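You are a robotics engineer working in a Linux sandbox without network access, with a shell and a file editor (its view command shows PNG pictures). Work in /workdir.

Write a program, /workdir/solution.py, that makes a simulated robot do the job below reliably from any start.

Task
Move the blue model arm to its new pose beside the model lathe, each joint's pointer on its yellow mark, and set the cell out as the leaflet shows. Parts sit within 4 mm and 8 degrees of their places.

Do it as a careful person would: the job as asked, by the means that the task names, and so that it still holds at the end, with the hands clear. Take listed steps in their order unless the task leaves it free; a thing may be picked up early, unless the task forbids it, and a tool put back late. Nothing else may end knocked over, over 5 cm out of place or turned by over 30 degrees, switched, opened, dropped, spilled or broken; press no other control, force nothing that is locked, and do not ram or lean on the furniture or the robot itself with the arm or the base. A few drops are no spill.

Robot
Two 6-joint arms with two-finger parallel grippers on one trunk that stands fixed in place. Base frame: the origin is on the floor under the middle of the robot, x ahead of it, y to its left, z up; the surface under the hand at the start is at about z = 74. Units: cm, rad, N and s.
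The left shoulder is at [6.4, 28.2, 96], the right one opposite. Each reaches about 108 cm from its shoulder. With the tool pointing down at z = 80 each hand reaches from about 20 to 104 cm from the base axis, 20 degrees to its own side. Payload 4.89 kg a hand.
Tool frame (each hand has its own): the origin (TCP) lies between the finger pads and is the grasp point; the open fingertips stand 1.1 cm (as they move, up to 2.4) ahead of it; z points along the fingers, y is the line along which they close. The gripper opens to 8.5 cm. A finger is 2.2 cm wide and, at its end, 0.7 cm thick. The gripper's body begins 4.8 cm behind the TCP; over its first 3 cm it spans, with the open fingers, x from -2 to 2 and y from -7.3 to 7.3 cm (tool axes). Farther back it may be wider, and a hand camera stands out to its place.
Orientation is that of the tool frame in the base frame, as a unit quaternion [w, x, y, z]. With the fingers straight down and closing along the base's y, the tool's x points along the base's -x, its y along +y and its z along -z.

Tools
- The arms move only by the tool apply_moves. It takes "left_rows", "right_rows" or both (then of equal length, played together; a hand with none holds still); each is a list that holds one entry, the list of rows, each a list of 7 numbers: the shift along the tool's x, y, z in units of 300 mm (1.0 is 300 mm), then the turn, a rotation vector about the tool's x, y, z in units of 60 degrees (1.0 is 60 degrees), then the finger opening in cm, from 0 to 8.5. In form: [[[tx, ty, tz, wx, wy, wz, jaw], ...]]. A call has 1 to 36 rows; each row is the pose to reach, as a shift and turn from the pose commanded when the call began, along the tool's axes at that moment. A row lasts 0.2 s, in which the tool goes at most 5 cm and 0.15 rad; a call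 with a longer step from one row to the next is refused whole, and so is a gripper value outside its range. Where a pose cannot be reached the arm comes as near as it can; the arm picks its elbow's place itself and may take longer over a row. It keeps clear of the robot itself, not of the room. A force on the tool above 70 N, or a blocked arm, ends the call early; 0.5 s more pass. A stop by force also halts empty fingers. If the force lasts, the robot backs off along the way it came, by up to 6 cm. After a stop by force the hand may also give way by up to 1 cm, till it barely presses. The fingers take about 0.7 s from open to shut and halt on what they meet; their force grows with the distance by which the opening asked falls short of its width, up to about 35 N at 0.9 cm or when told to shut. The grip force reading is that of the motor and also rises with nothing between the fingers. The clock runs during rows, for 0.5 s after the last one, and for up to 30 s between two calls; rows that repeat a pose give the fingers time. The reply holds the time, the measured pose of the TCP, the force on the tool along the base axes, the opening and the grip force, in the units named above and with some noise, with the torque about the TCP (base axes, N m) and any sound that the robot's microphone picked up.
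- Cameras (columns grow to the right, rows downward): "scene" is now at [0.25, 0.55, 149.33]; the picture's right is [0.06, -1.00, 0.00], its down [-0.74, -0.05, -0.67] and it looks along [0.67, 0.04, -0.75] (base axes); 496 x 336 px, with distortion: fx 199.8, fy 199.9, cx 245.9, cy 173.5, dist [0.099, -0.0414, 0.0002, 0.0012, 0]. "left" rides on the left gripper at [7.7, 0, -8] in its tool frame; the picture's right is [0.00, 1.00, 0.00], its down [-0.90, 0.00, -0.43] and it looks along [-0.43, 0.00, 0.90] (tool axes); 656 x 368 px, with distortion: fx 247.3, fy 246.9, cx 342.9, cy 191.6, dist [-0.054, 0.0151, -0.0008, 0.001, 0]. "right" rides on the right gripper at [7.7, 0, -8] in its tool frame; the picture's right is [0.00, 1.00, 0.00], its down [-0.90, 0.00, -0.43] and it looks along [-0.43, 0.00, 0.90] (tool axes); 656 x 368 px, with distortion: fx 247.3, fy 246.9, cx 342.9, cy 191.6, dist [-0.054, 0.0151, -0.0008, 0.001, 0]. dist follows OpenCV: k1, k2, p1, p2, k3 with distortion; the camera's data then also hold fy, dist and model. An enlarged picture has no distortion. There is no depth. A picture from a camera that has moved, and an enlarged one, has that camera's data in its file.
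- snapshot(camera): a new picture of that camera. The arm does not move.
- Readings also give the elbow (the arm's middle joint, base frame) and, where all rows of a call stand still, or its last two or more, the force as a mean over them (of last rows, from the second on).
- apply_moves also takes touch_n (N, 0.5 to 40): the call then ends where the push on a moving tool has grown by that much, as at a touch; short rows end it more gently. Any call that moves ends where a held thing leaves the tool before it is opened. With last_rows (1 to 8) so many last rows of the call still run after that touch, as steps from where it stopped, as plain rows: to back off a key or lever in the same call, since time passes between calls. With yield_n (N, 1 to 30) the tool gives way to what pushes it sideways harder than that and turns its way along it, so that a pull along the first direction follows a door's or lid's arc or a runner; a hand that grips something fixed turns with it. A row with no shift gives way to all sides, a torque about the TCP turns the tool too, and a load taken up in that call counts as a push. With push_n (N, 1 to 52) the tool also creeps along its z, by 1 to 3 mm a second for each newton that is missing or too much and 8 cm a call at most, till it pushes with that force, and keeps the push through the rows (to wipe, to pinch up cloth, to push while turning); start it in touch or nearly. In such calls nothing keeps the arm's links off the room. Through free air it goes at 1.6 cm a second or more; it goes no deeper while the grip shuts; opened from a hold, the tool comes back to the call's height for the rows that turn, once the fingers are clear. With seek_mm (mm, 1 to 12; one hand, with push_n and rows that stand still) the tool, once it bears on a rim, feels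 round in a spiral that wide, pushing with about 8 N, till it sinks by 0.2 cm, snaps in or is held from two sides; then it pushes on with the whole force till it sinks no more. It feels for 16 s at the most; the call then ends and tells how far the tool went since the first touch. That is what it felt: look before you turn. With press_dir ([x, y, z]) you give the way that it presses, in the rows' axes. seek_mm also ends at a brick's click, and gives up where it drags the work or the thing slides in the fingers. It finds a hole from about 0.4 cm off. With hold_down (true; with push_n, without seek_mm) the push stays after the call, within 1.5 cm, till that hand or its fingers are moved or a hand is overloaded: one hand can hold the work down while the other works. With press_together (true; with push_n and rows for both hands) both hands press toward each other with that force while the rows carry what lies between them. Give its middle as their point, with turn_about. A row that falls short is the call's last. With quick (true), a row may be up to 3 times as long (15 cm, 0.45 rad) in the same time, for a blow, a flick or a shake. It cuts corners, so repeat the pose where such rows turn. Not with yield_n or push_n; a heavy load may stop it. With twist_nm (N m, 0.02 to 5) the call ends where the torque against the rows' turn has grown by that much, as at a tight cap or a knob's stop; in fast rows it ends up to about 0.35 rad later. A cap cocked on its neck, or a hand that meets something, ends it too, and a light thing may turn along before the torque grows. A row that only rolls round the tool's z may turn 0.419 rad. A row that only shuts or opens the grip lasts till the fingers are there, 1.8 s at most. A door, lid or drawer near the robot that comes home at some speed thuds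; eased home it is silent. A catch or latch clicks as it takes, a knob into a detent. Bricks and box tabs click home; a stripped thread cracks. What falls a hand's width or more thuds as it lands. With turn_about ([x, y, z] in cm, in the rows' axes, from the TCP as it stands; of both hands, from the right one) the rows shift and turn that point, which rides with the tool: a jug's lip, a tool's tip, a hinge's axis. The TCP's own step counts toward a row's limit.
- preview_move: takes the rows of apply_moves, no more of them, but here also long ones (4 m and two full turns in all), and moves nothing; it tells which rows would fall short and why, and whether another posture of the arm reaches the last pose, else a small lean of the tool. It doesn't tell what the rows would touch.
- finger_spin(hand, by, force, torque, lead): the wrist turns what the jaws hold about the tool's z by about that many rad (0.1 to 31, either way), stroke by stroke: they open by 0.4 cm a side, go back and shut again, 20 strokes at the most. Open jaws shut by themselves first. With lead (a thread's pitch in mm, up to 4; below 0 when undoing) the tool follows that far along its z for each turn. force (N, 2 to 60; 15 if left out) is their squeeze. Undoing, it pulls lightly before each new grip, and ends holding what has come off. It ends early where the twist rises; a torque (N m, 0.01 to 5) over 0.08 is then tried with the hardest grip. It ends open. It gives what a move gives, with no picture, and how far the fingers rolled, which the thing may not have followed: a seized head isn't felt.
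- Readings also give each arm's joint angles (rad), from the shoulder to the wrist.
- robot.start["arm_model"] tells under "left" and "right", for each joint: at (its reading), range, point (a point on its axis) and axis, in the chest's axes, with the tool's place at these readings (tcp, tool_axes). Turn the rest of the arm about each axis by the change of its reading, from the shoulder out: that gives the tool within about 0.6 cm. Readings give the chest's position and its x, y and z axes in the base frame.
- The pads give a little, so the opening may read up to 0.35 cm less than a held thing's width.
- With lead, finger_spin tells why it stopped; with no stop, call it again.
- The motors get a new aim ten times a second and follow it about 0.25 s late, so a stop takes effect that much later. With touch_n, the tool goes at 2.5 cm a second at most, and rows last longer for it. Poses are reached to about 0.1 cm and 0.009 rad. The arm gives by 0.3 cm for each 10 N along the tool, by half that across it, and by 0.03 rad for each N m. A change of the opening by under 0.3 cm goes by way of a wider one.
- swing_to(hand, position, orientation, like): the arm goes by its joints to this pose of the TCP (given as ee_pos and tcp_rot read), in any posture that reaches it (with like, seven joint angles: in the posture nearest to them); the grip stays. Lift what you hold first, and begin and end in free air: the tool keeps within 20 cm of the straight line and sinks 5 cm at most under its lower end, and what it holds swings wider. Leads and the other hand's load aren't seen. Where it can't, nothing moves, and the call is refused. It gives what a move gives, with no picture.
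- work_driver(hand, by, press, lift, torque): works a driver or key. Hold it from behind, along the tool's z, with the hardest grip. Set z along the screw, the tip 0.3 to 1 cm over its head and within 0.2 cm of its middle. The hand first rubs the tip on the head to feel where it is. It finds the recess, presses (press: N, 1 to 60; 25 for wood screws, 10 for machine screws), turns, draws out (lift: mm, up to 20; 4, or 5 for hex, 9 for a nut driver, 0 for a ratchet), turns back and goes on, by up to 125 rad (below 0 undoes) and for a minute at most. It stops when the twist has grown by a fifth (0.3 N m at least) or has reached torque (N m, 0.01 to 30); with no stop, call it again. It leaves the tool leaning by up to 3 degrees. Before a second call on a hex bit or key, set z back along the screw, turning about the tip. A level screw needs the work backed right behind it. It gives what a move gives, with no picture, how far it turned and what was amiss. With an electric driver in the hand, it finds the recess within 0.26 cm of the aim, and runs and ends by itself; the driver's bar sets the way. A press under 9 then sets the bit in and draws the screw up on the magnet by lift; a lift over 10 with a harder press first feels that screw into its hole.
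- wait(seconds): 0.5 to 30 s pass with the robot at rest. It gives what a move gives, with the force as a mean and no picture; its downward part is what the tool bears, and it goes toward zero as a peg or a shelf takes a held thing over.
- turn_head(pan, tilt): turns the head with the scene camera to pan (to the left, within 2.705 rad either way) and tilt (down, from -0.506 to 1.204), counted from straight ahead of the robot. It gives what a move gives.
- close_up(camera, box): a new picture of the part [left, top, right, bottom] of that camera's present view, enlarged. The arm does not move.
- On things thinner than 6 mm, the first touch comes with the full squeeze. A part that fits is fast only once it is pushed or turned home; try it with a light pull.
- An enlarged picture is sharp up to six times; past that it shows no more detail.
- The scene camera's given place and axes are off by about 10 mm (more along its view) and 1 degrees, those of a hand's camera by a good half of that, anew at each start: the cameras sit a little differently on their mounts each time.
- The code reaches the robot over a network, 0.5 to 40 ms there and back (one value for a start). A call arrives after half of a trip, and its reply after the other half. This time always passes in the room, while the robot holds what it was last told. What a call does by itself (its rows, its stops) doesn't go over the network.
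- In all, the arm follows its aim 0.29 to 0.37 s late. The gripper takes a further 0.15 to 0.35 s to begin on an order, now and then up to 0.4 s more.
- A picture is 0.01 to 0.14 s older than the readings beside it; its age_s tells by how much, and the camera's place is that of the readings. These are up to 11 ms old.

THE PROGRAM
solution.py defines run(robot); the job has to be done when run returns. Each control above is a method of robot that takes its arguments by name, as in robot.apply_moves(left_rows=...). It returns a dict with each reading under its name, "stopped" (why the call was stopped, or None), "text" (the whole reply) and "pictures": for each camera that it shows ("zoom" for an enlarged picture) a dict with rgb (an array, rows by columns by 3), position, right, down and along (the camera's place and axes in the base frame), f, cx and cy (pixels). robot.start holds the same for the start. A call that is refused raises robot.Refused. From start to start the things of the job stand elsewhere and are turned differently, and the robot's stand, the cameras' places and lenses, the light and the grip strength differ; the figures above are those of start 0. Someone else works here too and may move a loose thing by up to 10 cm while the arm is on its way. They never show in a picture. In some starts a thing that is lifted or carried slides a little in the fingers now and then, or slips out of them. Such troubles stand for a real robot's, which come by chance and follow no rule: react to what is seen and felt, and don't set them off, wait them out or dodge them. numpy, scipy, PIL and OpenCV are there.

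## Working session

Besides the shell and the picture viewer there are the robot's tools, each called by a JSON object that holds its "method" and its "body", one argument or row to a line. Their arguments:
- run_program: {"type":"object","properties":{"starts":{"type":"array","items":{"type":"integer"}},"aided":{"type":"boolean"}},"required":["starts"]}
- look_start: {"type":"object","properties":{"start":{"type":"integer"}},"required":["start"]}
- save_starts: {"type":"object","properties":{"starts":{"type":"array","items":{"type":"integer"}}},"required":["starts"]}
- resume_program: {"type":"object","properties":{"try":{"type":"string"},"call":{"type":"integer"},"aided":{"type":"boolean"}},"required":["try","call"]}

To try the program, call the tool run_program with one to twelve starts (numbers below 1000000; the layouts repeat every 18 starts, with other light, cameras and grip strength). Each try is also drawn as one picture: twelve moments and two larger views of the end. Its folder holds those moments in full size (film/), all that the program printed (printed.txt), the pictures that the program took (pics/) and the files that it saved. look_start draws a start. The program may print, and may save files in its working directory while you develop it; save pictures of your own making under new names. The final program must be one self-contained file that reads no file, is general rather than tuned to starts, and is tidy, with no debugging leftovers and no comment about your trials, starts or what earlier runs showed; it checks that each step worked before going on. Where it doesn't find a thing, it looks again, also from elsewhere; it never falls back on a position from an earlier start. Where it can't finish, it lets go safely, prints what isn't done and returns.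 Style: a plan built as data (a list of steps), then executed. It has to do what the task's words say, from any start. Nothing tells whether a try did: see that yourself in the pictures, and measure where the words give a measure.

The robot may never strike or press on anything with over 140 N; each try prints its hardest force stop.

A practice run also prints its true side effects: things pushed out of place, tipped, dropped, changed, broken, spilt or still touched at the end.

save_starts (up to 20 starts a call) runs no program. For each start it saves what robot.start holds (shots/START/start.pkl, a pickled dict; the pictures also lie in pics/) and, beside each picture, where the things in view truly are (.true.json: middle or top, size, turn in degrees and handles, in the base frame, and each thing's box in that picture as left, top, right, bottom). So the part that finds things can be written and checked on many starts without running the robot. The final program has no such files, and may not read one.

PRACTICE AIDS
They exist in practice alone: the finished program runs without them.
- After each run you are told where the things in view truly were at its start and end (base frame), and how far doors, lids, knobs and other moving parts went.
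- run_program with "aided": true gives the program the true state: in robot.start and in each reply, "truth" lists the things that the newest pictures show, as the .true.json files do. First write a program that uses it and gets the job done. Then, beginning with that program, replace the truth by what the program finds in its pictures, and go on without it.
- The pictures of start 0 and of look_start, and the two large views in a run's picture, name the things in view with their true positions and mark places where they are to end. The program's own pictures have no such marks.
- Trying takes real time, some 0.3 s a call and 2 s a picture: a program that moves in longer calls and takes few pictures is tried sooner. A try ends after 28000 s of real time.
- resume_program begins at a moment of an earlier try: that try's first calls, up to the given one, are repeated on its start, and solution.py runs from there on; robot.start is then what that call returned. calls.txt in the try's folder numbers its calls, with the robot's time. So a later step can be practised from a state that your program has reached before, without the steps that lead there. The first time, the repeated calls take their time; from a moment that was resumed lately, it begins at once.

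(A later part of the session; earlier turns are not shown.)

```bash
cd /workdir; cat dev/p4*.py dev/p7*.py
```

```text
# ---------------------------------------------------------------- the robot's arms

SIDES = {"left": 1, "right": -1}
SHOULDER = np.array([6.0, 42.0, 96.0])
UPPER_ARM, FOREARM, WRIST_ASIDE, WRIST_AHEAD, WRIST_TO_TCP = 42.5, 39.2, 13.4, 10.0, 24.2
JOINT_RANGES = np.array([[-170, -95, 18, -66, 20, -175], [170, 112, 164, 273, 160, 175]])
ROWS_PER_CALL, REST_ROWS = 36, 3
GRIP = 17.0     # the squeeze, in N, that holds any of the parts; a much harder one may crush them
FREE, CARRYING, GENTLE = (3.8, 7.8), (2.2, 6.0), (1.0, 3.5)   # cm and degrees per row at the most


def posture(side, tools):
    """For each tool pose the six joint angles, and the places of the joints along the arm."""
    mirror = np.array([1, SIDES[side], 1])
    x, z = tools[:, :3, 0] * mirror, tools[:, :3, 2] * mirror
    wrist = tools[:, :3, 3] * mirror - WRIST_TO_TCP * z - SHOULDER
    pan = np.arctan2(wrist[:, 1], wrist[:, 0]) + np.arcsin((WRIST_ASIDE / norm(wrist[:, :2])).clip(max=1))
    ahead = np.c_[np.cos(pan), np.sin(pan), 0 * pan]
    aside = np.c_[-np.sin(pan), np.cos(pan), 0 * pan]
    axis = np.cross(z, aside)
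    axis /= norm(axis)[:, None]
    end = wrist - WRIST_AHEAD * axis + WRIST_ASIDE * aside
    bend = np.arccos(((dot(end, end) - UPPER_ARM ** 2 - FOREARM ** 2) / (2 * UPPER_ARM * FOREARM)).clip(-1, 1))
    lift = (np.arctan2(dot(end, ahead), end[:, 2])
            - np.arctan2(FOREARM * np.sin(bend), UPPER_ARM + FOREARM * np.cos(bend)))
    elbow = UPPER_ARM * (np.sin(lift)[:, None] * ahead + np.cos(lift)[:, None] * [0, 0, 1])
    angles = np.c_[-pan, lift, bend, lift + bend + np.pi / 2 - np.arctan2(dot(axis, ahead), axis[:, 2]),
                   np.arccos(-dot(z, aside)), np.arctan2(dot(np.cross(axis, x), z), -dot(axis, x))]
    inward = WRIST_ASIDE * aside
    joints = np.stack([-inward, elbow - inward, elbow, end, end - inward, wrist], 1)
    return np.degrees(angles), (joints + SHOULDER) * mirror


def ease(side, tools):
    """How many degrees the joints keep from their ends at each tool pose; below zero if it is out of reach."""
    angles = posture(side, tools)[0]
    return np.minimum(angles - JOINT_RANGES[0], JOINT_RANGES[1] - angles).min(1)


def gripper_balls(gap):
    """Balls (x, y, z, radius) that enclose the gripper, in the tool's frame."""
    tip = 5.715 * np.sqrt(1 - (0.655 - (8.5 - gap) / 11.43) ** 2) - 3.22
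    finger = [(x, gap / 2 + 0.55, tip - z, 0.6) for x in (-0.55, 0.55) for z in (0.55, 1.6, 2.7)]
    finger += [(0, gap / 2 + 1.25, tip - 4.0, 1.25), (0, gap / 3 + 3.0, -4.7, 1.6),
               (0, gap / 6 + 4.3, -7.5, 1.9), (0, 1.8, -6.8, 2.0)]
    rest = [(0, 0, z, 3.9) for z in (-11, -14.5, -18, -21)]
    rest += [(-4.4, 0, -10.2, 2.7), (8.6, 0, -10, 2.4), (5.5, 0, -12.5, 2.2)]
    return np.array(finger + [(x, -y, z, r) for x, y, z, r in finger] + rest)


def skin_of_balls(balls):
    ways = grid(*[[-1, 0, 1]] * 3)
    ways = ways[ways.any(1)]
    return (balls[:, None, :3] + balls[:, None, 3:] * ways / norm(ways)[:, None]).reshape(-1, 3)


def underside(pose, points):
    """Those of a frame's points that are the lowest in their columns, with the frame at this pose."""
    columns = np.round(carry(pose, points)[:, :2] / 1.2)
    order = np.argsort(carry(pose, points)[:, 2])
    return points[order[np.unique(columns[order], axis=0, return_index=True)[1]]]


def arm_balls(side, tools, gap):
    """The middles of balls that enclose a whole arm at each of the tool poses, and their radii."""
    joints = posture(side, tools)[1]
    gripper = gripper_balls(gap)
    middles, radii = [carry(tools, gripper[:, :3])], list(gripper[:, 3])
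    for i, (count, radius) in enumerate([(7, 6.8), (2, 7.0), (7, 5.5), (3, 5.6), (2, 5.4)]):
        parts = np.linspace(0, 1, count + 1)[1:, None]
        middles.append(joints[:, i, None] + parts * (joints[:, i + 1] - joints[:, i])[:, None])
        radii += [radius] * count
    return np.concatenate(middles, 1), np.array(radii)


def coordinates(side, tools):
    """For each tool pose its place, its lean about two level axes of its own, and its yaw as the wrist counts it."""
    angles = posture(side, tools)[0]
    swing = np.cross([0, 0, -1], tools[:, :3, 2])
    swing *= (np.arccos(-tools[:, 2, 2].clip(-1, 1)) / np.maximum(norm(swing), 1e-9))[:, None]
    upright = Rotation.from_rotvec(-swing).as_matrix() @ tools[:, :3, :3]
    about = SIDES[side] * (angles[:, 5] - angles[:, 0])
    yaw = about + wrap(np.degrees(np.arctan2(-upright[:, 0, 1], upright[:, 1, 1])) - about)
    own = Rotation.from_rotvec(np.outer(-yaw, [0, 0, 1]), degrees=True).apply(np.degrees(swing))
    return np.c_[tools[:, :3, 3], own[:, :2], yaw]


def tools_at(places):
    """The reverse of coordinates."""
    poses = np.tile(np.eye(4), (len(places), 1, 1))
    poses[:, :3, :3] = (Rotation.from_rotvec(places[:, 5:] * [0, 0, 1], degrees=True)
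                        * Rotation.from_rotvec(places[:, 3:] * [1, 1, 0], degrees=True)).as_matrix()
    poses[:, :3, 3] = places[:, :3]
    return poses @ tool_down(0)


def straight(side, start, end):
    """The way between two tool poses, turning as the wrist can: poses for the parts of it gone."""
    first, last = coordinates(side, np.array([start, end]))
    return lambda parts: tools_at(first + np.outer(parts, last - first))


def extent(way):
    """The length and the turn that a way would have if it went at its greatest rates throughout."""
    poses = way(np.linspace(0, 1, 9))
    cosines = ((poses[:-1, :3, :3] * poses[1:, :3, :3]).sum((1, 2)) - 1) / 2
    return 8 * np.array([norm(np.diff(poses[:, :3, 3], axis=0)).max(), np.degrees(np.arccos(cosines.clip(-1, 1))).max()])


def stations(way, pitch=(1.2, 5.0)):
    """Poses along a way, at most so many cm and degrees apart."""
    return way(np.linspace(0, 1, 2 + int((extent(way) / pitch).max())))


class Link:
    """The line to the robot; it keeps the newest readings."""

    def __init__(self, robot):
        self.robot = robot
        self.readings = dict(robot.start)

    def call(self, control, **arguments):
        try:
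            reply = getattr(self.robot, control)(**arguments)
        except self.robot.Refused as refusal:
            raise Trouble(f"{control} was refused: {refusal}") from None
        self.readings.update(reply)
        return reply


class Hand:
    """One of the robot's hands.  Rows count from the commanded pose, which aim keeps track of."""

    def __init__(self, link, side):
        self.link, self.side = link, side
        self.aim = self.pose
        self.rest = shift(34, SIDES[side] * 47, 110) @ tool_down(0)
        self.opening = min(self.gap, 8.5)
        self.holds = self.grasp = None      # the name of the part that it grips, and how
        self.load = None                    # the pose in the tool's frame of the part that it carries
        self.way_out = None                 # where it draws back to from a part that it is closing in on

    @property
    def pose(self):
        w, x, y, z = self.link.readings[self.side + "_tcp_rot"]
        pose = shift(*self.link.readings[self.side + "_ee_pos"])
        pose[:3, :3] = Rotation.from_quat([x, y, z, w]).as_matrix()
        return pose

    @property
    def gap(self):
        return self.link.readings[self.side + "_finger_gap"]

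    @property
    def pinches(self):
        return self.gap > self.opening + 0.18

    @property
    def force(self):
        return np.array(self.link.readings[self.side + "_force"], float)

    def balls(self):
        middles, radii = arm_balls(self.side, self.pose[None], self.gap)
        return middles[0], radii

    def send(self, poses, **options):
        """Run one row for each pose; tell whether all of them ran."""
        back = inverse(self.aim)
        rows = [[*(step_of(back @ pose) / np.repeat([30, 60], 3)).tolist(), float(self.opening)] for pose in poses]
        stopped = self.link.call("apply_moves", **{self.side + "_rows": [rows]}, **options)["stopped"]
        distance, angle = apart(poses[-1], self.pose)
        if stopped or "push_n" in options or distance > 1.5 or angle > 5:
            self.aim = self.pose
            return not stopped and "push_n" in options
        self.aim = poses[-1]
        if norm(self.force) < 8 and not self.pinches:
            self.aim = self.aim @ nudge(0.15 * step_of(inverse(self.aim) @ self.pose))
        return True

    def glide(self, way, pace, settle=True, **options):
        """Go along a way, starting and stopping softly; tell whether its end was reached."""
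        size = extent(way)
        count = int(np.ceil(1.5 * (size / pace).max())) + 1
        if count > ROWS_PER_CALL - REST_ROWS or size[1] > 170:
            return (self.glide(lambda parts: way(parts / 2), pace, False, **options)
                    and self.glide(lambda parts: way(0.5 + parts / 2), pace, settle, **options))
        parts = np.r_[np.arange(1, count + 1) / count, np.ones(REST_ROWS if settle else 0)]
        return self.send(way(parts * parts * (3 - 2 * parts)), **options)

    def go(self, *poses, pace=GENTLE, **options):
        for pose in poses:
            if not self.glide(straight(self.side, self.aim, pose), pace, pose is poses[-1], **options):
                raise Trouble(self.link.readings["stopped"] or f"the {self.side} hand fell short of its aim")

    def set_fingers(self, opening):
        self.opening = opening
        self.send([self.aim] * 6)

    def squeeze(self, width):
        """Close the fingers on something about so wide, no harder than need be."""
        for short in (0.45, 0.77, 1.1):
            self.set_fingers(max(width - short, 0.0))
            if self.link.readings[self.side + "_grasp_force"] > GRIP:
                break


# ---------------------------------------------------------------- the cell as it is known

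ROOMY, TIGHT = 2.5, 0.6     # the clearance that is sought, and the least that will do
OVER_ALL = BOARD_HEIGHT + TALLEST + 4       # at this height the tool passes over any loose part
STRIDE = np.array([1, 1, 1, 0.25, 0.25, 0.18])      # how many cm a unit of each tool coordinate counts for
SKIM = 2.0                  # how high a part is carried over what lies beneath it


def cheapest_way(costs, is_clear, patience):
    """The nodes after the first on a cheap way from node 0 to node 1, and its cost; legs are checked as needed."""
    to_go = 1.3 * dijkstra(costs, indices=1)
    costs = costs.copy()
    costs[:, 0] = np.inf
    ways, spent = {0: []}, {0: 0.0}
    for _ in range(patience):
        reached = list(ways)
        totals = np.array(list(spent.values()))[:, None] + costs[reached] + to_go
        row, node = np.unravel_index(totals.argmin(), totals.shape)
        if np.isinf(totals[row, node]):
            break
        last = reached[row]
        if is_clear(last, node):
            ways[node], spent[node] = ways[last] + [node], spent[last] + costs[last, node]
            costs[:, node] = np.inf
            if node == 1:
                return ways[1], spent[1]
        costs[last, node] = np.inf
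    return [], np.inf


class Cell:
    """What is known of the table, and how to move and look about in it."""

    def __init__(self, robot):
        self.link = Link(robot)
        self.hands = [Hand(self.link, side) for side in SIDES]
        self.scene = Camera(self.link, "scene")
        self.cameras = {hand: Camera(self.link, hand.side, hand) for hand in self.hands}
        self.board = self.pegs = self.lowest = self.highest = None
        self.ground, self.fixed = [], []
        self.surveys = 0            # how often the whole table has been looked over
        self.parts = {}             # each part as it was last seen
        self.missing = set(PARTS)   # the parts that have to be looked for
        self.seated = {}            # the place of each part that was seen to sit on its pegs
        self.marks = {}             # the angle of each joint's yellow mark
        self.doubtful = set()       # the parts that need a close look before they are gripped
        self.losses = Counter()     # how often each part was not found where it should have been
        self.faint = {name: [] for name in PARTS}       # the poses at which the scene camera has missed each part
        self.tried = Counter()      # how often each hand has tried each grasp
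        self.chance = np.random.default_rng(0)
        self.calibrated = self.cramped = self.checked = False

    def set_board(self, pose):
        self.board = pose
        self.ground = [Thing(model, pose) for model in (BOARD, TABLE)]
        self.pegs = Thing(PEGS, pose)
        self.fixed = [Thing(model, pose) for model in (LATHE, LEAFLET)]
        self.lowest = self.relief(self.ground, 1.5, cv2.erode)
        self.highest = self.relief([*self.ground, self.pegs], 0.5)

    def other(self, hand):
        return self.hands[1 - self.hands.index(hand)]

    def nearer(self, point):
        return self.hands[0 if point[1] > 0 else 1]

    def standing(self, *without):
        """Everything that stands up from the table, but for the parts named."""
        return self.fixed + [part for name, part in self.parts.items() if name not in without]

    def loose(self, *without):
        """The names of the parts that do not sit on their pegs, but for those named."""
        return [name for name in self.parts if name not in self.seated and name not in without]

    def spots(self, xs, ys):
        """The points of the table and the board at these x and y of the board's frame, where a part can stand."""
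        spots = grid(xs, ys, [-1.2])
        spots[over_board(spots), 2] = 0
        spots = carry(self.board, spots[over_table(spots)])
        for thing in self.fixed:
            spots = spots[~thing.body.hides(self.board[:3, 3] + [0, 0, 1e4], spots + [0, 0, 0.5], 0.5)]
        return spots

    def patch(self, xs, ys, height=0.0):
        """The corners of a piece of the table, given in the board's frame."""
        return carry(self.board, grid(xs, ys, [-1.2, height]))

    def on_board(self, pose):
        return inverse(self.board) @ pose

    # -- moving

    def clearance(self, hand, tools, opening, things, near=(), load=np.zeros((0, 3))):
        """How far the arm and its load keep from everything at each of these tool poses, up to ROOMY.

        The ground and the things in near are well known, so the distance from them counts threefold.
        """
        middles, radii = arm_balls(hand.side, tools, opening)
        others, sizes = self.other(hand).balls()
        middles = np.concatenate([middles, carry(tools, load)], 1).reshape(-1, 3)
        radii = np.tile(np.r_[radii, np.zeros(len(load))], len(tools))
        gaps = [(cdist(middles, others) - sizes).min(1) - radii]
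        gaps += [3 * thing.body.clearance(middles, radii, ROOMY / 3) for thing in (*self.ground, self.pegs, *near)]
        gaps += [thing.body.clearance(middles, radii, ROOMY) for thing in things]
        return np.minimum(np.min(gaps, 0).reshape(len(tools), -1).min(1), ease(hand.side, tools) / 2 - 1.5)

    def waypoints(self, ends, count):
        """Tool coordinates through which an empty hand might pass between two ends."""
        tops = OVER_ALL + np.array([0, 5, 11, 18, 26])
        risen = [[x, y, max(z, top), *lean, yaw] for x, y, z, *own, yaw in ends for top in tops for lean in (own, (0, 0))]
        between = ends[0] + np.outer(self.chance.uniform(-0.5, 1.5, count).clip(0, 1), ends[1] - ends[0])
        strays = (self.chance.normal(size=(count, 6)) + [0, 0, 1, 0, 0, 0]) * [1, 1, 1, 1.5, 1.5, 3]
        return np.vstack([risen, between + strays * self.chance.choice([1.5, 4, 12], (count, 1))])

    def relief(self, things, margin, pick=cv2.dilate):
        """A function that gives, for points, the greatest (or else the least) height of the things round them."""
        corner, size, pitch, eye = np.array([20, -85]), np.array([200, 340]), 0.5, np.array([65, 0, 1e5])
        floor = grid(*[start + pitch * np.arange(count) for start, count in zip(corner, size)], [0])
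        parts = np.min([thing.body.reached(eye, floor) for thing in things], 0).clip(max=1)
        disc = cv2.getStructuringElement(cv2.MORPH_ELLIPSE, (1 + 2 * round(margin / pitch),) * 2)
        heights = pick(np.float32(eye[2] * (1 - parts)).reshape(size), disc)

        def height(points):
            cells = ((points[..., :2] - corner) / pitch + 0.5).astype(int).clip(0, size - 1)
            return heights[cells[..., 0], cells[..., 1]]
        return height

    def fall(self, places, foot):
        """How far a load with this foot would fall from each of these places; uneven ground counts for more."""
        foot = carry(tools_at(places), foot)
        lowest, highest = self.lowest(foot).min(1), self.highest(foot).max(1)
        return (foot[..., 2].min(1) - lowest).clip(0, 20) + 4 * (highest - lowest > 0.3)

    def low_road(self, side, ends, opening, things, load, foot):
        """Tool coordinates along the way between two ends on which a load, held level, need be lifted least."""
        low, high = ends.min(0) - [24, 12, 0, 0, 0, 90], ends.max(0) + [12, 12, 0, 0, 0, 90]
        places = grid(np.arange(low[0], high[0], 2), np.arange(low[1], high[1], 2), [0], *ends[1, 3:5, None],
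                      np.arange(low[5], high[5], 15))
        places = np.vstack([[[x, y, 0, *ends[1, 3:5], yaw] for x, y, *_, yaw in ends], places])
        tools = tools_at(places)
        hull = underside(tools[0], np.vstack([load, skin_of_balls(gripper_balls(opening))]))
        points = carry(tools, hull)
        floor = SKIM + np.maximum(self.relief([*self.ground, self.pegs], 1.0)(points), self.relief(things, 2.5)(points))
        places[:, 2] = (floor - points[..., 2]).max(1)
        fall = self.fall(places, foot)
        fall[ease(side, tools_at(places)) < 8] = 100
        pairs = KDTree(places * STRIDE * [1, 1, 0, 1, 1, 1]).query_pairs(3.5, output_type="ndarray")
        steps = (places[pairs[:, 0]] - places[pairs[:, 1]]) * STRIDE
        costs = norm(steps) + norm(steps[:, [0, 1, 5]]) * fall[pairs].mean(1) + 1e-6
        after = dijkstra(csr_matrix((costs, pairs.T), (len(places),) * 2), False, 1, True)[1]
        way = [0]
        while way[-1] != 1:
            way.append(after[way[-1]])
        road, higher = places[way], places[way]
        higher[:, 2] = cv2.dilate(road[:, 2:3], np.ones((5, 1)))[:, 0]
        return np.unique(np.vstack([road, higher]), axis=0)

    def route(self, hand, start, goal, opening, things, load=np.zeros((0, 3))):
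        """The poses at the corners of a clear way between two tool poses, and its cost.

        An empty hand keeps over the loose parts, which may have been moved; a load is kept low, for it may fall.
        """
        def rooms(places):
            return self.clearance(hand, tools_at(places), opening, things, load=load)

        def is_clear(i, j):
            steps = np.linspace(nodes[i], nodes[j], 2 + int(lengths[i, j] / 1.2))
            wanted = min(1.6, 0.8 * room[i], 0.8 * room[j], room[i], room[j]) - 0.05
            return all(rooms(steps[k::5]).min() > wanted for k in (2, 0, 4, 1, 3) if k < len(steps))

        ends = coordinates(hand.side, np.array([start, goal]))
        if rooms(ends)[1] < 0:
            return [], np.inf
        if len(load):
            heights = carry(goal, load)[:, 2]
            foot = load[heights < heights.min() + 0.3]
            road = self.low_road(hand.side, ends, opening, things, load, foot)
            choices = [road, np.vstack([road, *[road[::3] + [0, 0, rise, 0, 0, 0] for rise in (3, 9)]])]
        else:
            choices = [self.waypoints(ends, count) for count in (0, 120, 400)]
        for nodes in choices:
            nodes = np.vstack([ends, nodes])
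            room = rooms(nodes)
            usable = (room > min(1.2, room[:2].min())) | (np.arange(len(nodes)) < 2)
            nodes, room = nodes[usable], room[usable]
            lengths, sideways = (cdist(nodes * scale, nodes * scale) for scale in (STRIDE, STRIDE * [1, 1, 0, 1, 1, 1]))
            risk = (ROOMY - room) / 2 + (0 if len(load) else 3 * (nodes[:, 2] < OVER_ALL - 0.1))
            risk = (risk + risk[:, None]) / 2
            for part in spread(0, 0.5, 1 / 6) if len(load) else ():
                falls = self.fall(((1 - part) * nodes[:, None] + part * nodes).reshape(-1, 6), foot).reshape(risk.shape)
                risk += (falls + falls.T) / 6
            way, cost = cheapest_way(8 + lengths + sideways * risk, is_clear, 900)
            if way:
                return list(tools_at(nodes[way])), cost
        return [], np.inf

    def travel(self, hand, goal):
        """Take the empty hand to a pose; tell whether there was a way."""
        corners, _ = self.route(hand, hand.aim, goal, hand.opening, self.standing())
        hand.go(*corners, pace=FREE)
        return bool(corners)

    def park(self, *hands):
        for hand in hands:
            if apart(hand.aim, hand.rest)[0] > 2 and not self.travel(hand, hand.rest):
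                raise Trouble(f"the {hand.side} hand has no way back to rest")

    # -- looking

    def shoot(self, camera, points):
        balls = [np.concatenate(both) for both in zip(*[hand.balls() for hand in self.hands])]
        return camera.shoot(points, balls)

    def look(self, hand, points, azimuth, elevation, distance, others=()):
        """A picture of the points, or None if there is no place near the one named from which they show.

        At azimuth 0 the camera looks from the board's front toward its back, at 90 toward its left.
        """
        camera = self.cameras[hand]
        target = (points.min(0) + points.max(0)) / 2
        for steeper, farther in ((0, 0), (0, 6), (10, 0), (10, 6), (20, 6)):
            tool = camera.viewpoint(target, heading(self.board) + 90 + azimuth, min(elevation + steeper, 85),
                                    distance + farther)
            eye = (tool @ camera.seat)[:3, 3]
            if (in_sight(eye, points, self.other(hand).balls(), others).mean() > 0.7
                    and self.clearance(hand, tool[None], hand.opening, self.standing())[0] > 0.9 * ROOMY
                    and self.travel(hand, tool)):
                return self.shoot(camera, points)
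        return None

    def look_round(self, hand, points, azimuths, elevation, distance, others, count=2):
        """Pictures of the points from up to count sides that differ well."""
        views = {}
        for azimuth in azimuths:
            if len(views) < count and all(abs(wrap(azimuth - taken)) >= 45 for taken in views):
                view = self.look(hand, points, azimuth, elevation, distance, others)
                views.update({azimuth: view} if view else {})
        return list(views.values())
```

```bash
cd /workdir; cat dev/p8*.py dev/p6*.py
```

```text
# ---------------------------------------------------------------- keeping track of the parts

ANY_WAY = [1, 1, 0.5, 5, 5, 5, 0, 5, 5, 8]      # how far a rough pose may be off, as fit takes it
UPRIGHT = [1, 1, 0, 0, 0, 5, 0, 3, 3, 5]
SURE, FAIR = 0.75, 0.58     # the part of its edges that leaves no doubt of a thing, and one that will do
ALL_SIDES = (0, 60, -60, 30, -30, 90, -90, 130, -130, 180)


def tour(cell):
    """Pictures of the whole table from all three cameras; each tour takes them from other sides."""
    skew = (0, 25, -25)[cell.surveys % 3]
    cell.surveys += 1
    views = []
    for hand in cell.hands:
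        outward = SIDES[hand.side]
        cell.park(cell.other(hand))
        middle, side = cell.patch([-22, 22], [-15, 9]), cell.patch([-21 * outward, -55 * outward], [-18, 24], 5)
        sights = [(middle, 0, 52, 42), (middle, -90, 68, 40), (middle, -140, 78, 38), (side, -90, 70, 48),
                  (side, 0, 75, 50), (side, 90, 70, 48), (middle, 90, 68, 40)]
        views += [cell.look(hand, points, outward * azimuth + skew, elevation, distance)
                  for points, azimuth, elevation, distance in sights]
    cell.park(*cell.hands)
    views += [cell.shoot(cell.scene, cell.patch(xs, [-19, 22], 8)) for xs in ([-60, -15], [-24, 24], [15, 60])]
    return [view for view in views if view]


def survey(cell):
    """Find the board, learn from it how the cameras sit and see colours, and find the parts."""
    view = cell.shoot(cell.scene, grid([40, 100], [-45, 45], [BOARD_HEIGHT]))
    cell.set_board(spot_board(view))
    cell.set_board(fit(cell.ground[0], [view], cell.fixed, [5, 5, 0, 0, 0, 5], [3, 1.5, 0.8])[0].pose)
    cell.parts = {"unseen": Thing(Model("unseen", [box("grey", 130, (-22, 50), (0, TALLEST - 1))]), cell.board)}
    views = tour(cell)
    cell.parts = {}
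    cameras = [cell.scene, *cell.cameras.values()]
    for reaches, ink in (([4, 2.5, 1.5, 0.8, 0.5], False), ([0.5, 0.3, 0.2, 0.15], True)):
        board, counts = fit(cell.ground[0], views, cell.fixed, [5, 5, 0, 0, 0, 3], reaches, cameras, ink)
        cell.set_board(board.pose)
    blank = carry(cell.board, grid(spread(-21, 21, 1), spread(-14, 2, 1), [0]))
    for camera in cameras:
        own = [view for view in views if view.camera is camera]
        if support(counts[[view in own for view in views]]) < 0.35:
            raise Trouble(f"the {camera.name} camera does not show the board's printed outlines where they belong")
        camera.white = np.median(np.vstack([sample(view.tone, view.pixels(blank)[None])[0][view.shows(blank, cell.fixed)]
                                            for view in own]), 0)
    cell.calibrated = True
    search_table(cell, views)


def levelled(cell, thing):
    """The thing standing upright on the surface under its middle."""
    x, y, z = cell.on_board(thing.pose)[:3, 3]
    level = min([-1.2, 0, *[place[2] for place in thing.model.places]], key=lambda level: abs(level - z))
    return replace(thing, pose=shift(*thing.pose[:2, 3], BOARD_HEIGHT + level) @ turn("z", heading(thing.pose)))


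def credit(thing, counts, sights):
    """The support that a thing's edges give it; zero if that leaves a doubt which its colours do not settle."""
    worth = support(counts)
    odds, area = likeness(thing, sights, thing.links[None])[:, 0]
    return worth if worth > SURE or (worth > 0.4 and odds > min(3 * (SURE - worth), 0.6) * area) else 0.0


def refine(rough, sights, others, slack, scales, enough=SURE):
    """Fit a thing from its rough pose, searching ever more widely till it fits well: its credit, and the thing."""
    best = (0.0, None)
    for scale, reaches in [(0, [0.2, 0.12]), *[(scale, [0.5, 0.3, 0.2, 0.12]) for scale in scales]]:
        thing = polish(rough, sights, scale * np.array(slack)) if scale else rough
        thing, counts = fit(thing, [sight.view for sight in sights], others, slack, reaches)
        worth = credit(thing, counts, sights)
        if worth > best[0] + 0.03:
            best = (worth, thing)
        if best[0] > enough:
            break
    return best


def measure(cell, name, rough, views, least):
    """Fit a part to the views, and note it if they bear it out well enough; tell that, and if they show its front."""
    others = cell.standing(name)
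    sights = [Sight(view, cell.ground, others) for view in views]
    if rough.model is ARM:
        for joint in (1, 0, 1, 2, 3) if name in cell.seated else (1, 2, 3):
            rough = bend(rough, joint, views[:3], others)
    worth, thing = refine(levelled(cell, rough), sights, others, UPRIGHT, [0])
    if worth < SURE:
        more, free = refine(rough, sights, others, ANY_WAY, [0, 0.8, 2.4])
        if more > worth + 0.03:
            worth, thing = refine(levelled(cell, free), sights, others, UPRIGHT, [0, 0.5])
            if more > worth + 0.03 and not (worth and within(thing.pose, free.pose, 0.3, 2.5)):
                worth, thing = more, free
    if worth < least:
        return 0.0, False
    cell.parts[name], plain = (thing, True) if name in cell.seated else face(thing, views, others)
    return worth, plain


def detect(cell, name, views, tiles):
    """Look for a part where it was and on some tiles of spots, and note it if it is there."""
    worth, plain = measure(cell, name, cell.parts[name], views, FAIR) if name in cell.parts else (0.0, False)
    if not worth:
        sights = [Sight(view, cell.ground, cell.standing(name)) for view in views]
        sought = cell.parts.get(name, Thing(PARTS[name], cell.board))
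        rough = max((sweep(sought, sights, spots) for spots in tiles), key=lambda result: result[0])[1]
        if rough:
            worth, plain = measure(cell, name, polish(rough, sights, 0.8 * np.array(ANY_WAY)), views, 0.4)
    if worth:
        cell.missing.discard(name)
        (cell.doubtful.discard if plain and worth > FAIR else cell.doubtful.add)(name)


def search_table(cell, views):
    tiles = [cell.spots(x + spread(0, 26, 1.5), y + spread(0, 26, 1.5)) for x, y in grid(range(-65, 65, 26), [-22, 4])]
    for name in PARTS:
        if name in cell.missing:
            detect(cell, name, views, tiles)


def find_missing(cell):
    """Look for each missing part round where it was last seen, and then all over the table."""
    for name in PARTS:
        if name in cell.missing and name in cell.parts:
            x, y, _ = cell.on_board(cell.parts[name].pose)[:3, 3]
            hand = cell.nearer(cell.parts[name].pose[:3, 3])
            cell.park(cell.other(hand))
            region = cell.patch([x - 15, x + 15], [y - 15, y + 15], 8)
            views = cell.look_round(hand, region, ALL_SIDES, 65, 44, [], 3)
            detect(cell, name, views, [cell.spots(x + spread(-15, 15, 1.2), y + spread(-15, 15, 1.2))])
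    if cell.missing:
        search_table(cell, tour(cell))
    if cell.missing:
        raise Trouble("no picture shows the " + " or the ".join(sorted(cell.missing)))


def lose(cell, name, seen):
    """Note that a part is not where it was thought to be, and break off."""
    cell.missing.add(name)
    cell.losses[name] += 1
    cell.seated.pop(name, None)
    raise Trouble(seen)


def review(cell, *held):
    """See by its colours that each loose part, but for those held, still stands where it did."""
    view = cell.shoot(cell.scene, np.vstack([part.skin(5) for part in cell.parts.values()]))
    for name in cell.loose(*held):
        part = cell.parts[name]
        odds, area = likeness(part, [Sight(view, cell.ground, cell.standing(name))], part.links[None])[:, 0]
        if area > 10 and odds < 0.3 * area and not any(within(pose, part.pose, 1, 10) for pose in cell.faint[name]):
            cell.faint[name].append(part.pose)
            lose(cell, name, f"the scene camera does not show the {name} where it stood")


def examine(cell, hand, name):
    """Measure a part from close by and from two sides, and note whether it sits on its pegs."""
    part, others = cell.parts[name], cell.standing(name)
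    sides = ALL_SIDES
    if part.model is ARM:
        across = heading(cell.on_board(part.links[1]))
        sides = sorted(wrap(across + np.array([0, 25, -25, 45, -45, 180, 155, 205, 135, 225])),
                       key=lambda side: abs(side) / 4 + 90 - abs(90 - abs(wrap(side - across))))
    skew, elevation = ((0, 40), (20, 50), (-20, 33))[cell.losses[name] % 3]
    round_it = (hand, part.skin(2), np.add(sides, skew), elevation, 16 + 1.2 * part.body.radius)
    views = cell.look_round(*round_it, others) or cell.look_round(*round_it, [])
    worth, plain = measure(cell, name, part, views, FAIR) if views else (0.0, False)
    if not worth:
        lose(cell, name, f"a close look does not show the {name} where it should be")
    if plain:
        cell.doubtful.discard(name)
    part = cell.parts[name]
    stands = cell.on_board(part.pose)
    cell.seated.pop(name, None)
    for place, way in itertools.product(part.model.places, same_ways(part.model)):
        if within(shift(*place) @ way, stands, 0.3, 7 if part.model is ARM else 4) and lean(stands) < 2:
            cell.seated[name] = place
    if part.model is ARM and name in cell.seated:
        cell.parts[name] = part.varied(np.array([0, 0, 0, 0, 0, -1, 1, 0, 0, 0]) * heading(stands))


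def same_ways(model):
    return [turn("z", 360 * k / model.same) for k in range(model.same)]


def track(cell, hand, name, thing, slack, thorough=False):
    """A part as the cameras show it from where they are, or None if it is not near the pose given.

    Unless the look is to be thorough, the hand's own camera will do if it shows the part where it is expected.
    """
    others, sights = cell.standing(name), []
    for camera in (cell.cameras[hand], cell.scene, cell.cameras[cell.other(hand)]):
        view = cell.shoot(camera, thing.skin(2))
        sights += [Sight(view, cell.ground, others)] if view else []
        if view and camera.hand is hand and not thorough:
            worth, seen = refine(thing, sights, others, slack, [0])
            if worth > SURE and within(thing.pose, seen.pose, 0.35, 2.0):
                return seen
    worth, seen = refine(thing, sights, others, slack, [0, 1, 2.5], 0.85) if sights else (0.0, None)
    return seen if worth > 0.5 else None

# ---------------------------------------------------------------- finding things by their colours

# A tone's three shades: how much redder than blue, less green than both, and brighter it is than the board.
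SHADES = np.float32([[1, 0, -1], [0.5, -1, 0.5], [1 / 3, 1 / 3, 1 / 3]]).T
COLOURS = {     # the shades of each colour, and how far they stray
    "table": ((0.30, 0.035, -0.50), (0.06, 0.025, 0.22)),
    "board": ((0.00, 0.00, -0.05), (0.03, 0.015, 0.17)),
    "light": ((0.03, 0.00, -0.25), (0.06, 0.02, 0.35)),
    "grey": ((-0.03, 0.01, -0.55), (0.06, 0.02, 0.33)),
    "dark": ((-0.12, 0.04, -0.85), (0.09, 0.03, 0.33)),
    "blue": ((-0.72, 0.08, -0.75), (0.25, 0.05, 0.36)),
    "yellow": ((1.05, -0.33, -0.45), (0.35, 0.17, 0.36)),
}


def palette(model):
    return [list(COLOURS).index(solid.colour) for solid in model.solids]


class Sight:
    """How strongly each pixel of a view speaks for each colour, against what is known to lie there."""

    def __init__(self, view, ground, others):
        self.view = view
        shades = (view.tone[::LATTICE, ::LATTICE] - view.camera.white) @ SHADES
        likely = np.array([np.log((1 + norm((shades - mean) / stray) ** 2 / 4) ** -3 / np.prod(stray))
                           for mean, stray in COLOURS.values()])
        ends, free = view.lattice
        parts = np.array([thing.body.reached(view.eye, ends) for thing in (*ground, *others)])
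        parts = parts.reshape(-1, *shades.shape[:2])
        backdrop = likely[:5].max(0)
        for thing, here in zip((*ground, *others), (parts == parts.min(0)) & (parts < 1)):
            known = likely[:, here][palette(thing.model)].max(0)
            backdrop[here] = known if thing in ground else np.maximum(known, backdrop[here])
        self.odds = (likely - backdrop).clip(-2, 2)
        self.depth = np.pad((FAR * parts.min(0).clip(max=1) + 1)[1:-1, 1:-1], 1) * free.reshape(backdrop.shape)

    def at(self, seen, colours):
        """The odds for these colours at points in the camera's frame, and which of the points show."""
        pixels = (self.view.project(seen) / LATTICE + 0.5).astype(int)
        row, column = pixels[..., 1].clip(0, len(self.depth) - 1), pixels[..., 0].clip(0, len(self.depth[0]) - 1)
        shown = (self.depth[row, column] > seen[..., 2]) & (seen[..., 2] > 1)
        return self.odds[colours, row, column] * shown, shown


def facets(thing, eye):
    """Points evenly spread over what the eye sees of a thing: points, colours, links and the area of each."""
    body = thing.body
    ticks = spread(-1.1 * body.radius, 1.1 * body.radius, np.clip(body.radius / 11, 0.3, 0.8))
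    plane = np.linalg.svd([body.middle - eye])[2][1:]
    rays = body.middle - eye + grid(ticks, ticks) @ turn("z", 27)[:2, :2] @ plane
    parts = body.entries(eye, eye + rays)
    hit = np.isfinite(parts.min(0))
    colours, links = np.array([palette(thing.model), [s.link for s in thing.model.solids]])[:, parts.argmin(0)[hit]]
    return eye + parts.min(0)[hit, None] * rays[hit], colours, links, (ticks[1] - ticks[0]) ** 2


def likeness(thing, sights, variants):
    """For each variant of the thing's link poses, the summed odds for it and the area on which they rest."""
    moves = variants @ np.linalg.inv(thing.links)
    sums = np.zeros((2, len(variants)))
    for sight in sights:
        points, colours, links, area = facets(thing, sight.view.eye)
        for link in np.unique(links):
            seen = carry(inverse(sight.view.pose) @ moves[:, link], points[links == link])
            sums += area * np.sum(sight.at(seen, colours[links == link]), -1)
    return sums


def sweep(thing, sights, spots):
    """The thing standing upright on the best of some spots that lie close together, and the odds for it."""
    best = (0.0, None)
    colour = palette(thing.model)[0]
    feet = [sight.at(carry(inverse(sight.view.pose), spots + [0, 0, 0.6]), colour)[0] for sight in sights]
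    spots = spots[np.sum(feet, 0) > 0]
    if not len(spots):
        return best
    middle = spots.mean(0)
    for yaw in range(0, 360 // thing.model.alike, 15):
        trial = replace(thing, pose=shift(*middle) @ turn("z", yaw))
        variants = np.tile(trial.links, (len(spots), 1, 1, 1))
        variants[:, :, :3, 3] += (spots - middle)[:, None]
        odds = likeness(trial, sights, variants)[0]
        if odds.max() > best[0]:
            best = (odds.max(), replace(thing, pose=variants[odds.argmax(), 0]))
    return best


def polish(thing, sights, slack):
    """Move a thing, by about slack, to where the colours bear it out best."""
    slack = thing.freedom(slack)
    chance = np.random.default_rng(0)
    for scale in np.geomspace(1, 0.2, 6):
        steps = scale * slack * chance.normal(size=(30 * np.count_nonzero(slack), 10))
        odds = likeness(thing, sights, np.array([thing.varied(step).links for step in steps]))[0]
        thing = thing.varied(steps[np.argsort(-odds)[:6]].mean(0))
    return thing


def bend(arm, joint, views, others):
    """The model arm with a joint where the edges of the limb beyond it are plainly found, even far from where it was."""
    limb = replace(arm, model=replace(ARM, solids=[solid for solid in ARM.solids if solid.link == max(joint + 1, 2)]))
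    turning = np.arange(len(JOINTS)) == joint
    best = 0.55
    for angle in sorted(range(-64, 65, 8), key=abs):
        trial, counts = fit(replace(limb, angles=limb.angles + turning * angle), views, others,
                            [0.15, 0.15, 0.1, 0, 0, 0, *(5 * turning)], [0.5, 0.25, 0.12])
        if support(counts) > best + 0.02:
            best, arm = support(counts), replace(arm, angles=trial.angles)
    return arm


def testimony(thing, signs, views, others):
    """For each view and sign, 1 if the sign is there, -1 if it is not, and 0 if its place does not show."""
    points = np.array([carry(thing.links[sign.link], [sign.on, sign.beside]) for sign in signs]).reshape(-1, 3)
    votes = []
    for view in views:
        shown = view.shows(points, others) & ~thing.body.hides(view.eye, points + 0.005 * (view.eye - points), -0.03)
        tones = sample(view.tone, view.pixels(points)[None])[0]
        contrast = dot(tones[::2] - tones[1::2], np.array([sign.differs for sign in signs]))
        votes.append((contrast - 1).clip(-1, 1) * shown[::2] * shown[1::2])
    return np.array(votes)


def face(thing, views, others):
    """The thing turned as its signs tell, and whether they leave no doubt."""
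    model = thing.model
    if model is ARM:
        ways = [thing.varied(np.array([0, 0, 0, 0, 0, 1, -1, 0, 0, 0]) * wrap(DETENT * k)) for k in range(24)]
    else:
        ways = [replace(thing, pose=thing.pose @ turn("z", 360 * k / model.alike))
                for k in range(model.alike // model.same)]
    if len(ways) == 1:
        return thing, True
    votes = np.array([testimony(way, model.signs, views, others).sum() for way in ways])
    plain = votes.max() > 0.5 and votes.max() - np.median(np.sort(votes)[:-1]) > 0.9
    best = 0 if model is ARM and not (plain and votes[0] < -0.5) else votes.argmax()
    return ways[best], plain and votes[best] > 0.5


def dial_ring(arm, joint, angles):
    """The points that a joint's pointer would point at, at these angles, on either side of the arm."""
    links = np.array([arm_links(np.where(np.arange(4) == joint, angle, arm.angles))[joint + 1] for angle in angles])
    return carry(arm.pose @ links, np.multiply(DIALS[joint], [(1, 1, 1), (1, -1, 1)])).reshape(-1, 3)


def read_dial(arm, joint, view, others):
    """The angle of the detent at which a joint's yellow mark stands, or None if the view does not show it plainly."""
    if joint:
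        hub = replace(ARM, solids=[solid for solid in ARM.solids if solid.link == joint][-2:])
        arm = replace(fit(replace(arm, model=hub), [view], others, [0.15] * 3, [0.25, 0.15, 0.1])[0], model=ARM)
    angles = np.arange(-180.0, 180)
    points = dial_ring(arm, joint, angles)
    shown = view.shows(points, others) & ~arm.body.hides(view.eye, points + 0.005 * (view.eye - points), -0.03)
    redness = (sample(view.tone, view.pixels(points)[None])[0] - view.camera.white) @ SHADES[:, 0]
    yellow = (shown & (redness > 0.35)).reshape(-1, 2).any(1)
    if not 6 <= yellow.sum() <= 36:
        return None
    middle = np.exp(1j * np.radians(angles[yellow])).mean()
    angle = np.angle(middle, deg=True)
    detent = DETENT * round(angle / DETENT)
    whole = shown.reshape(-1, 2).any(1)[np.abs(wrap(angles - angle)) < 20].all()
    return detent if whole and abs(middle) > 0.97 and abs(angle - detent) < DETENT / 3 else None
```

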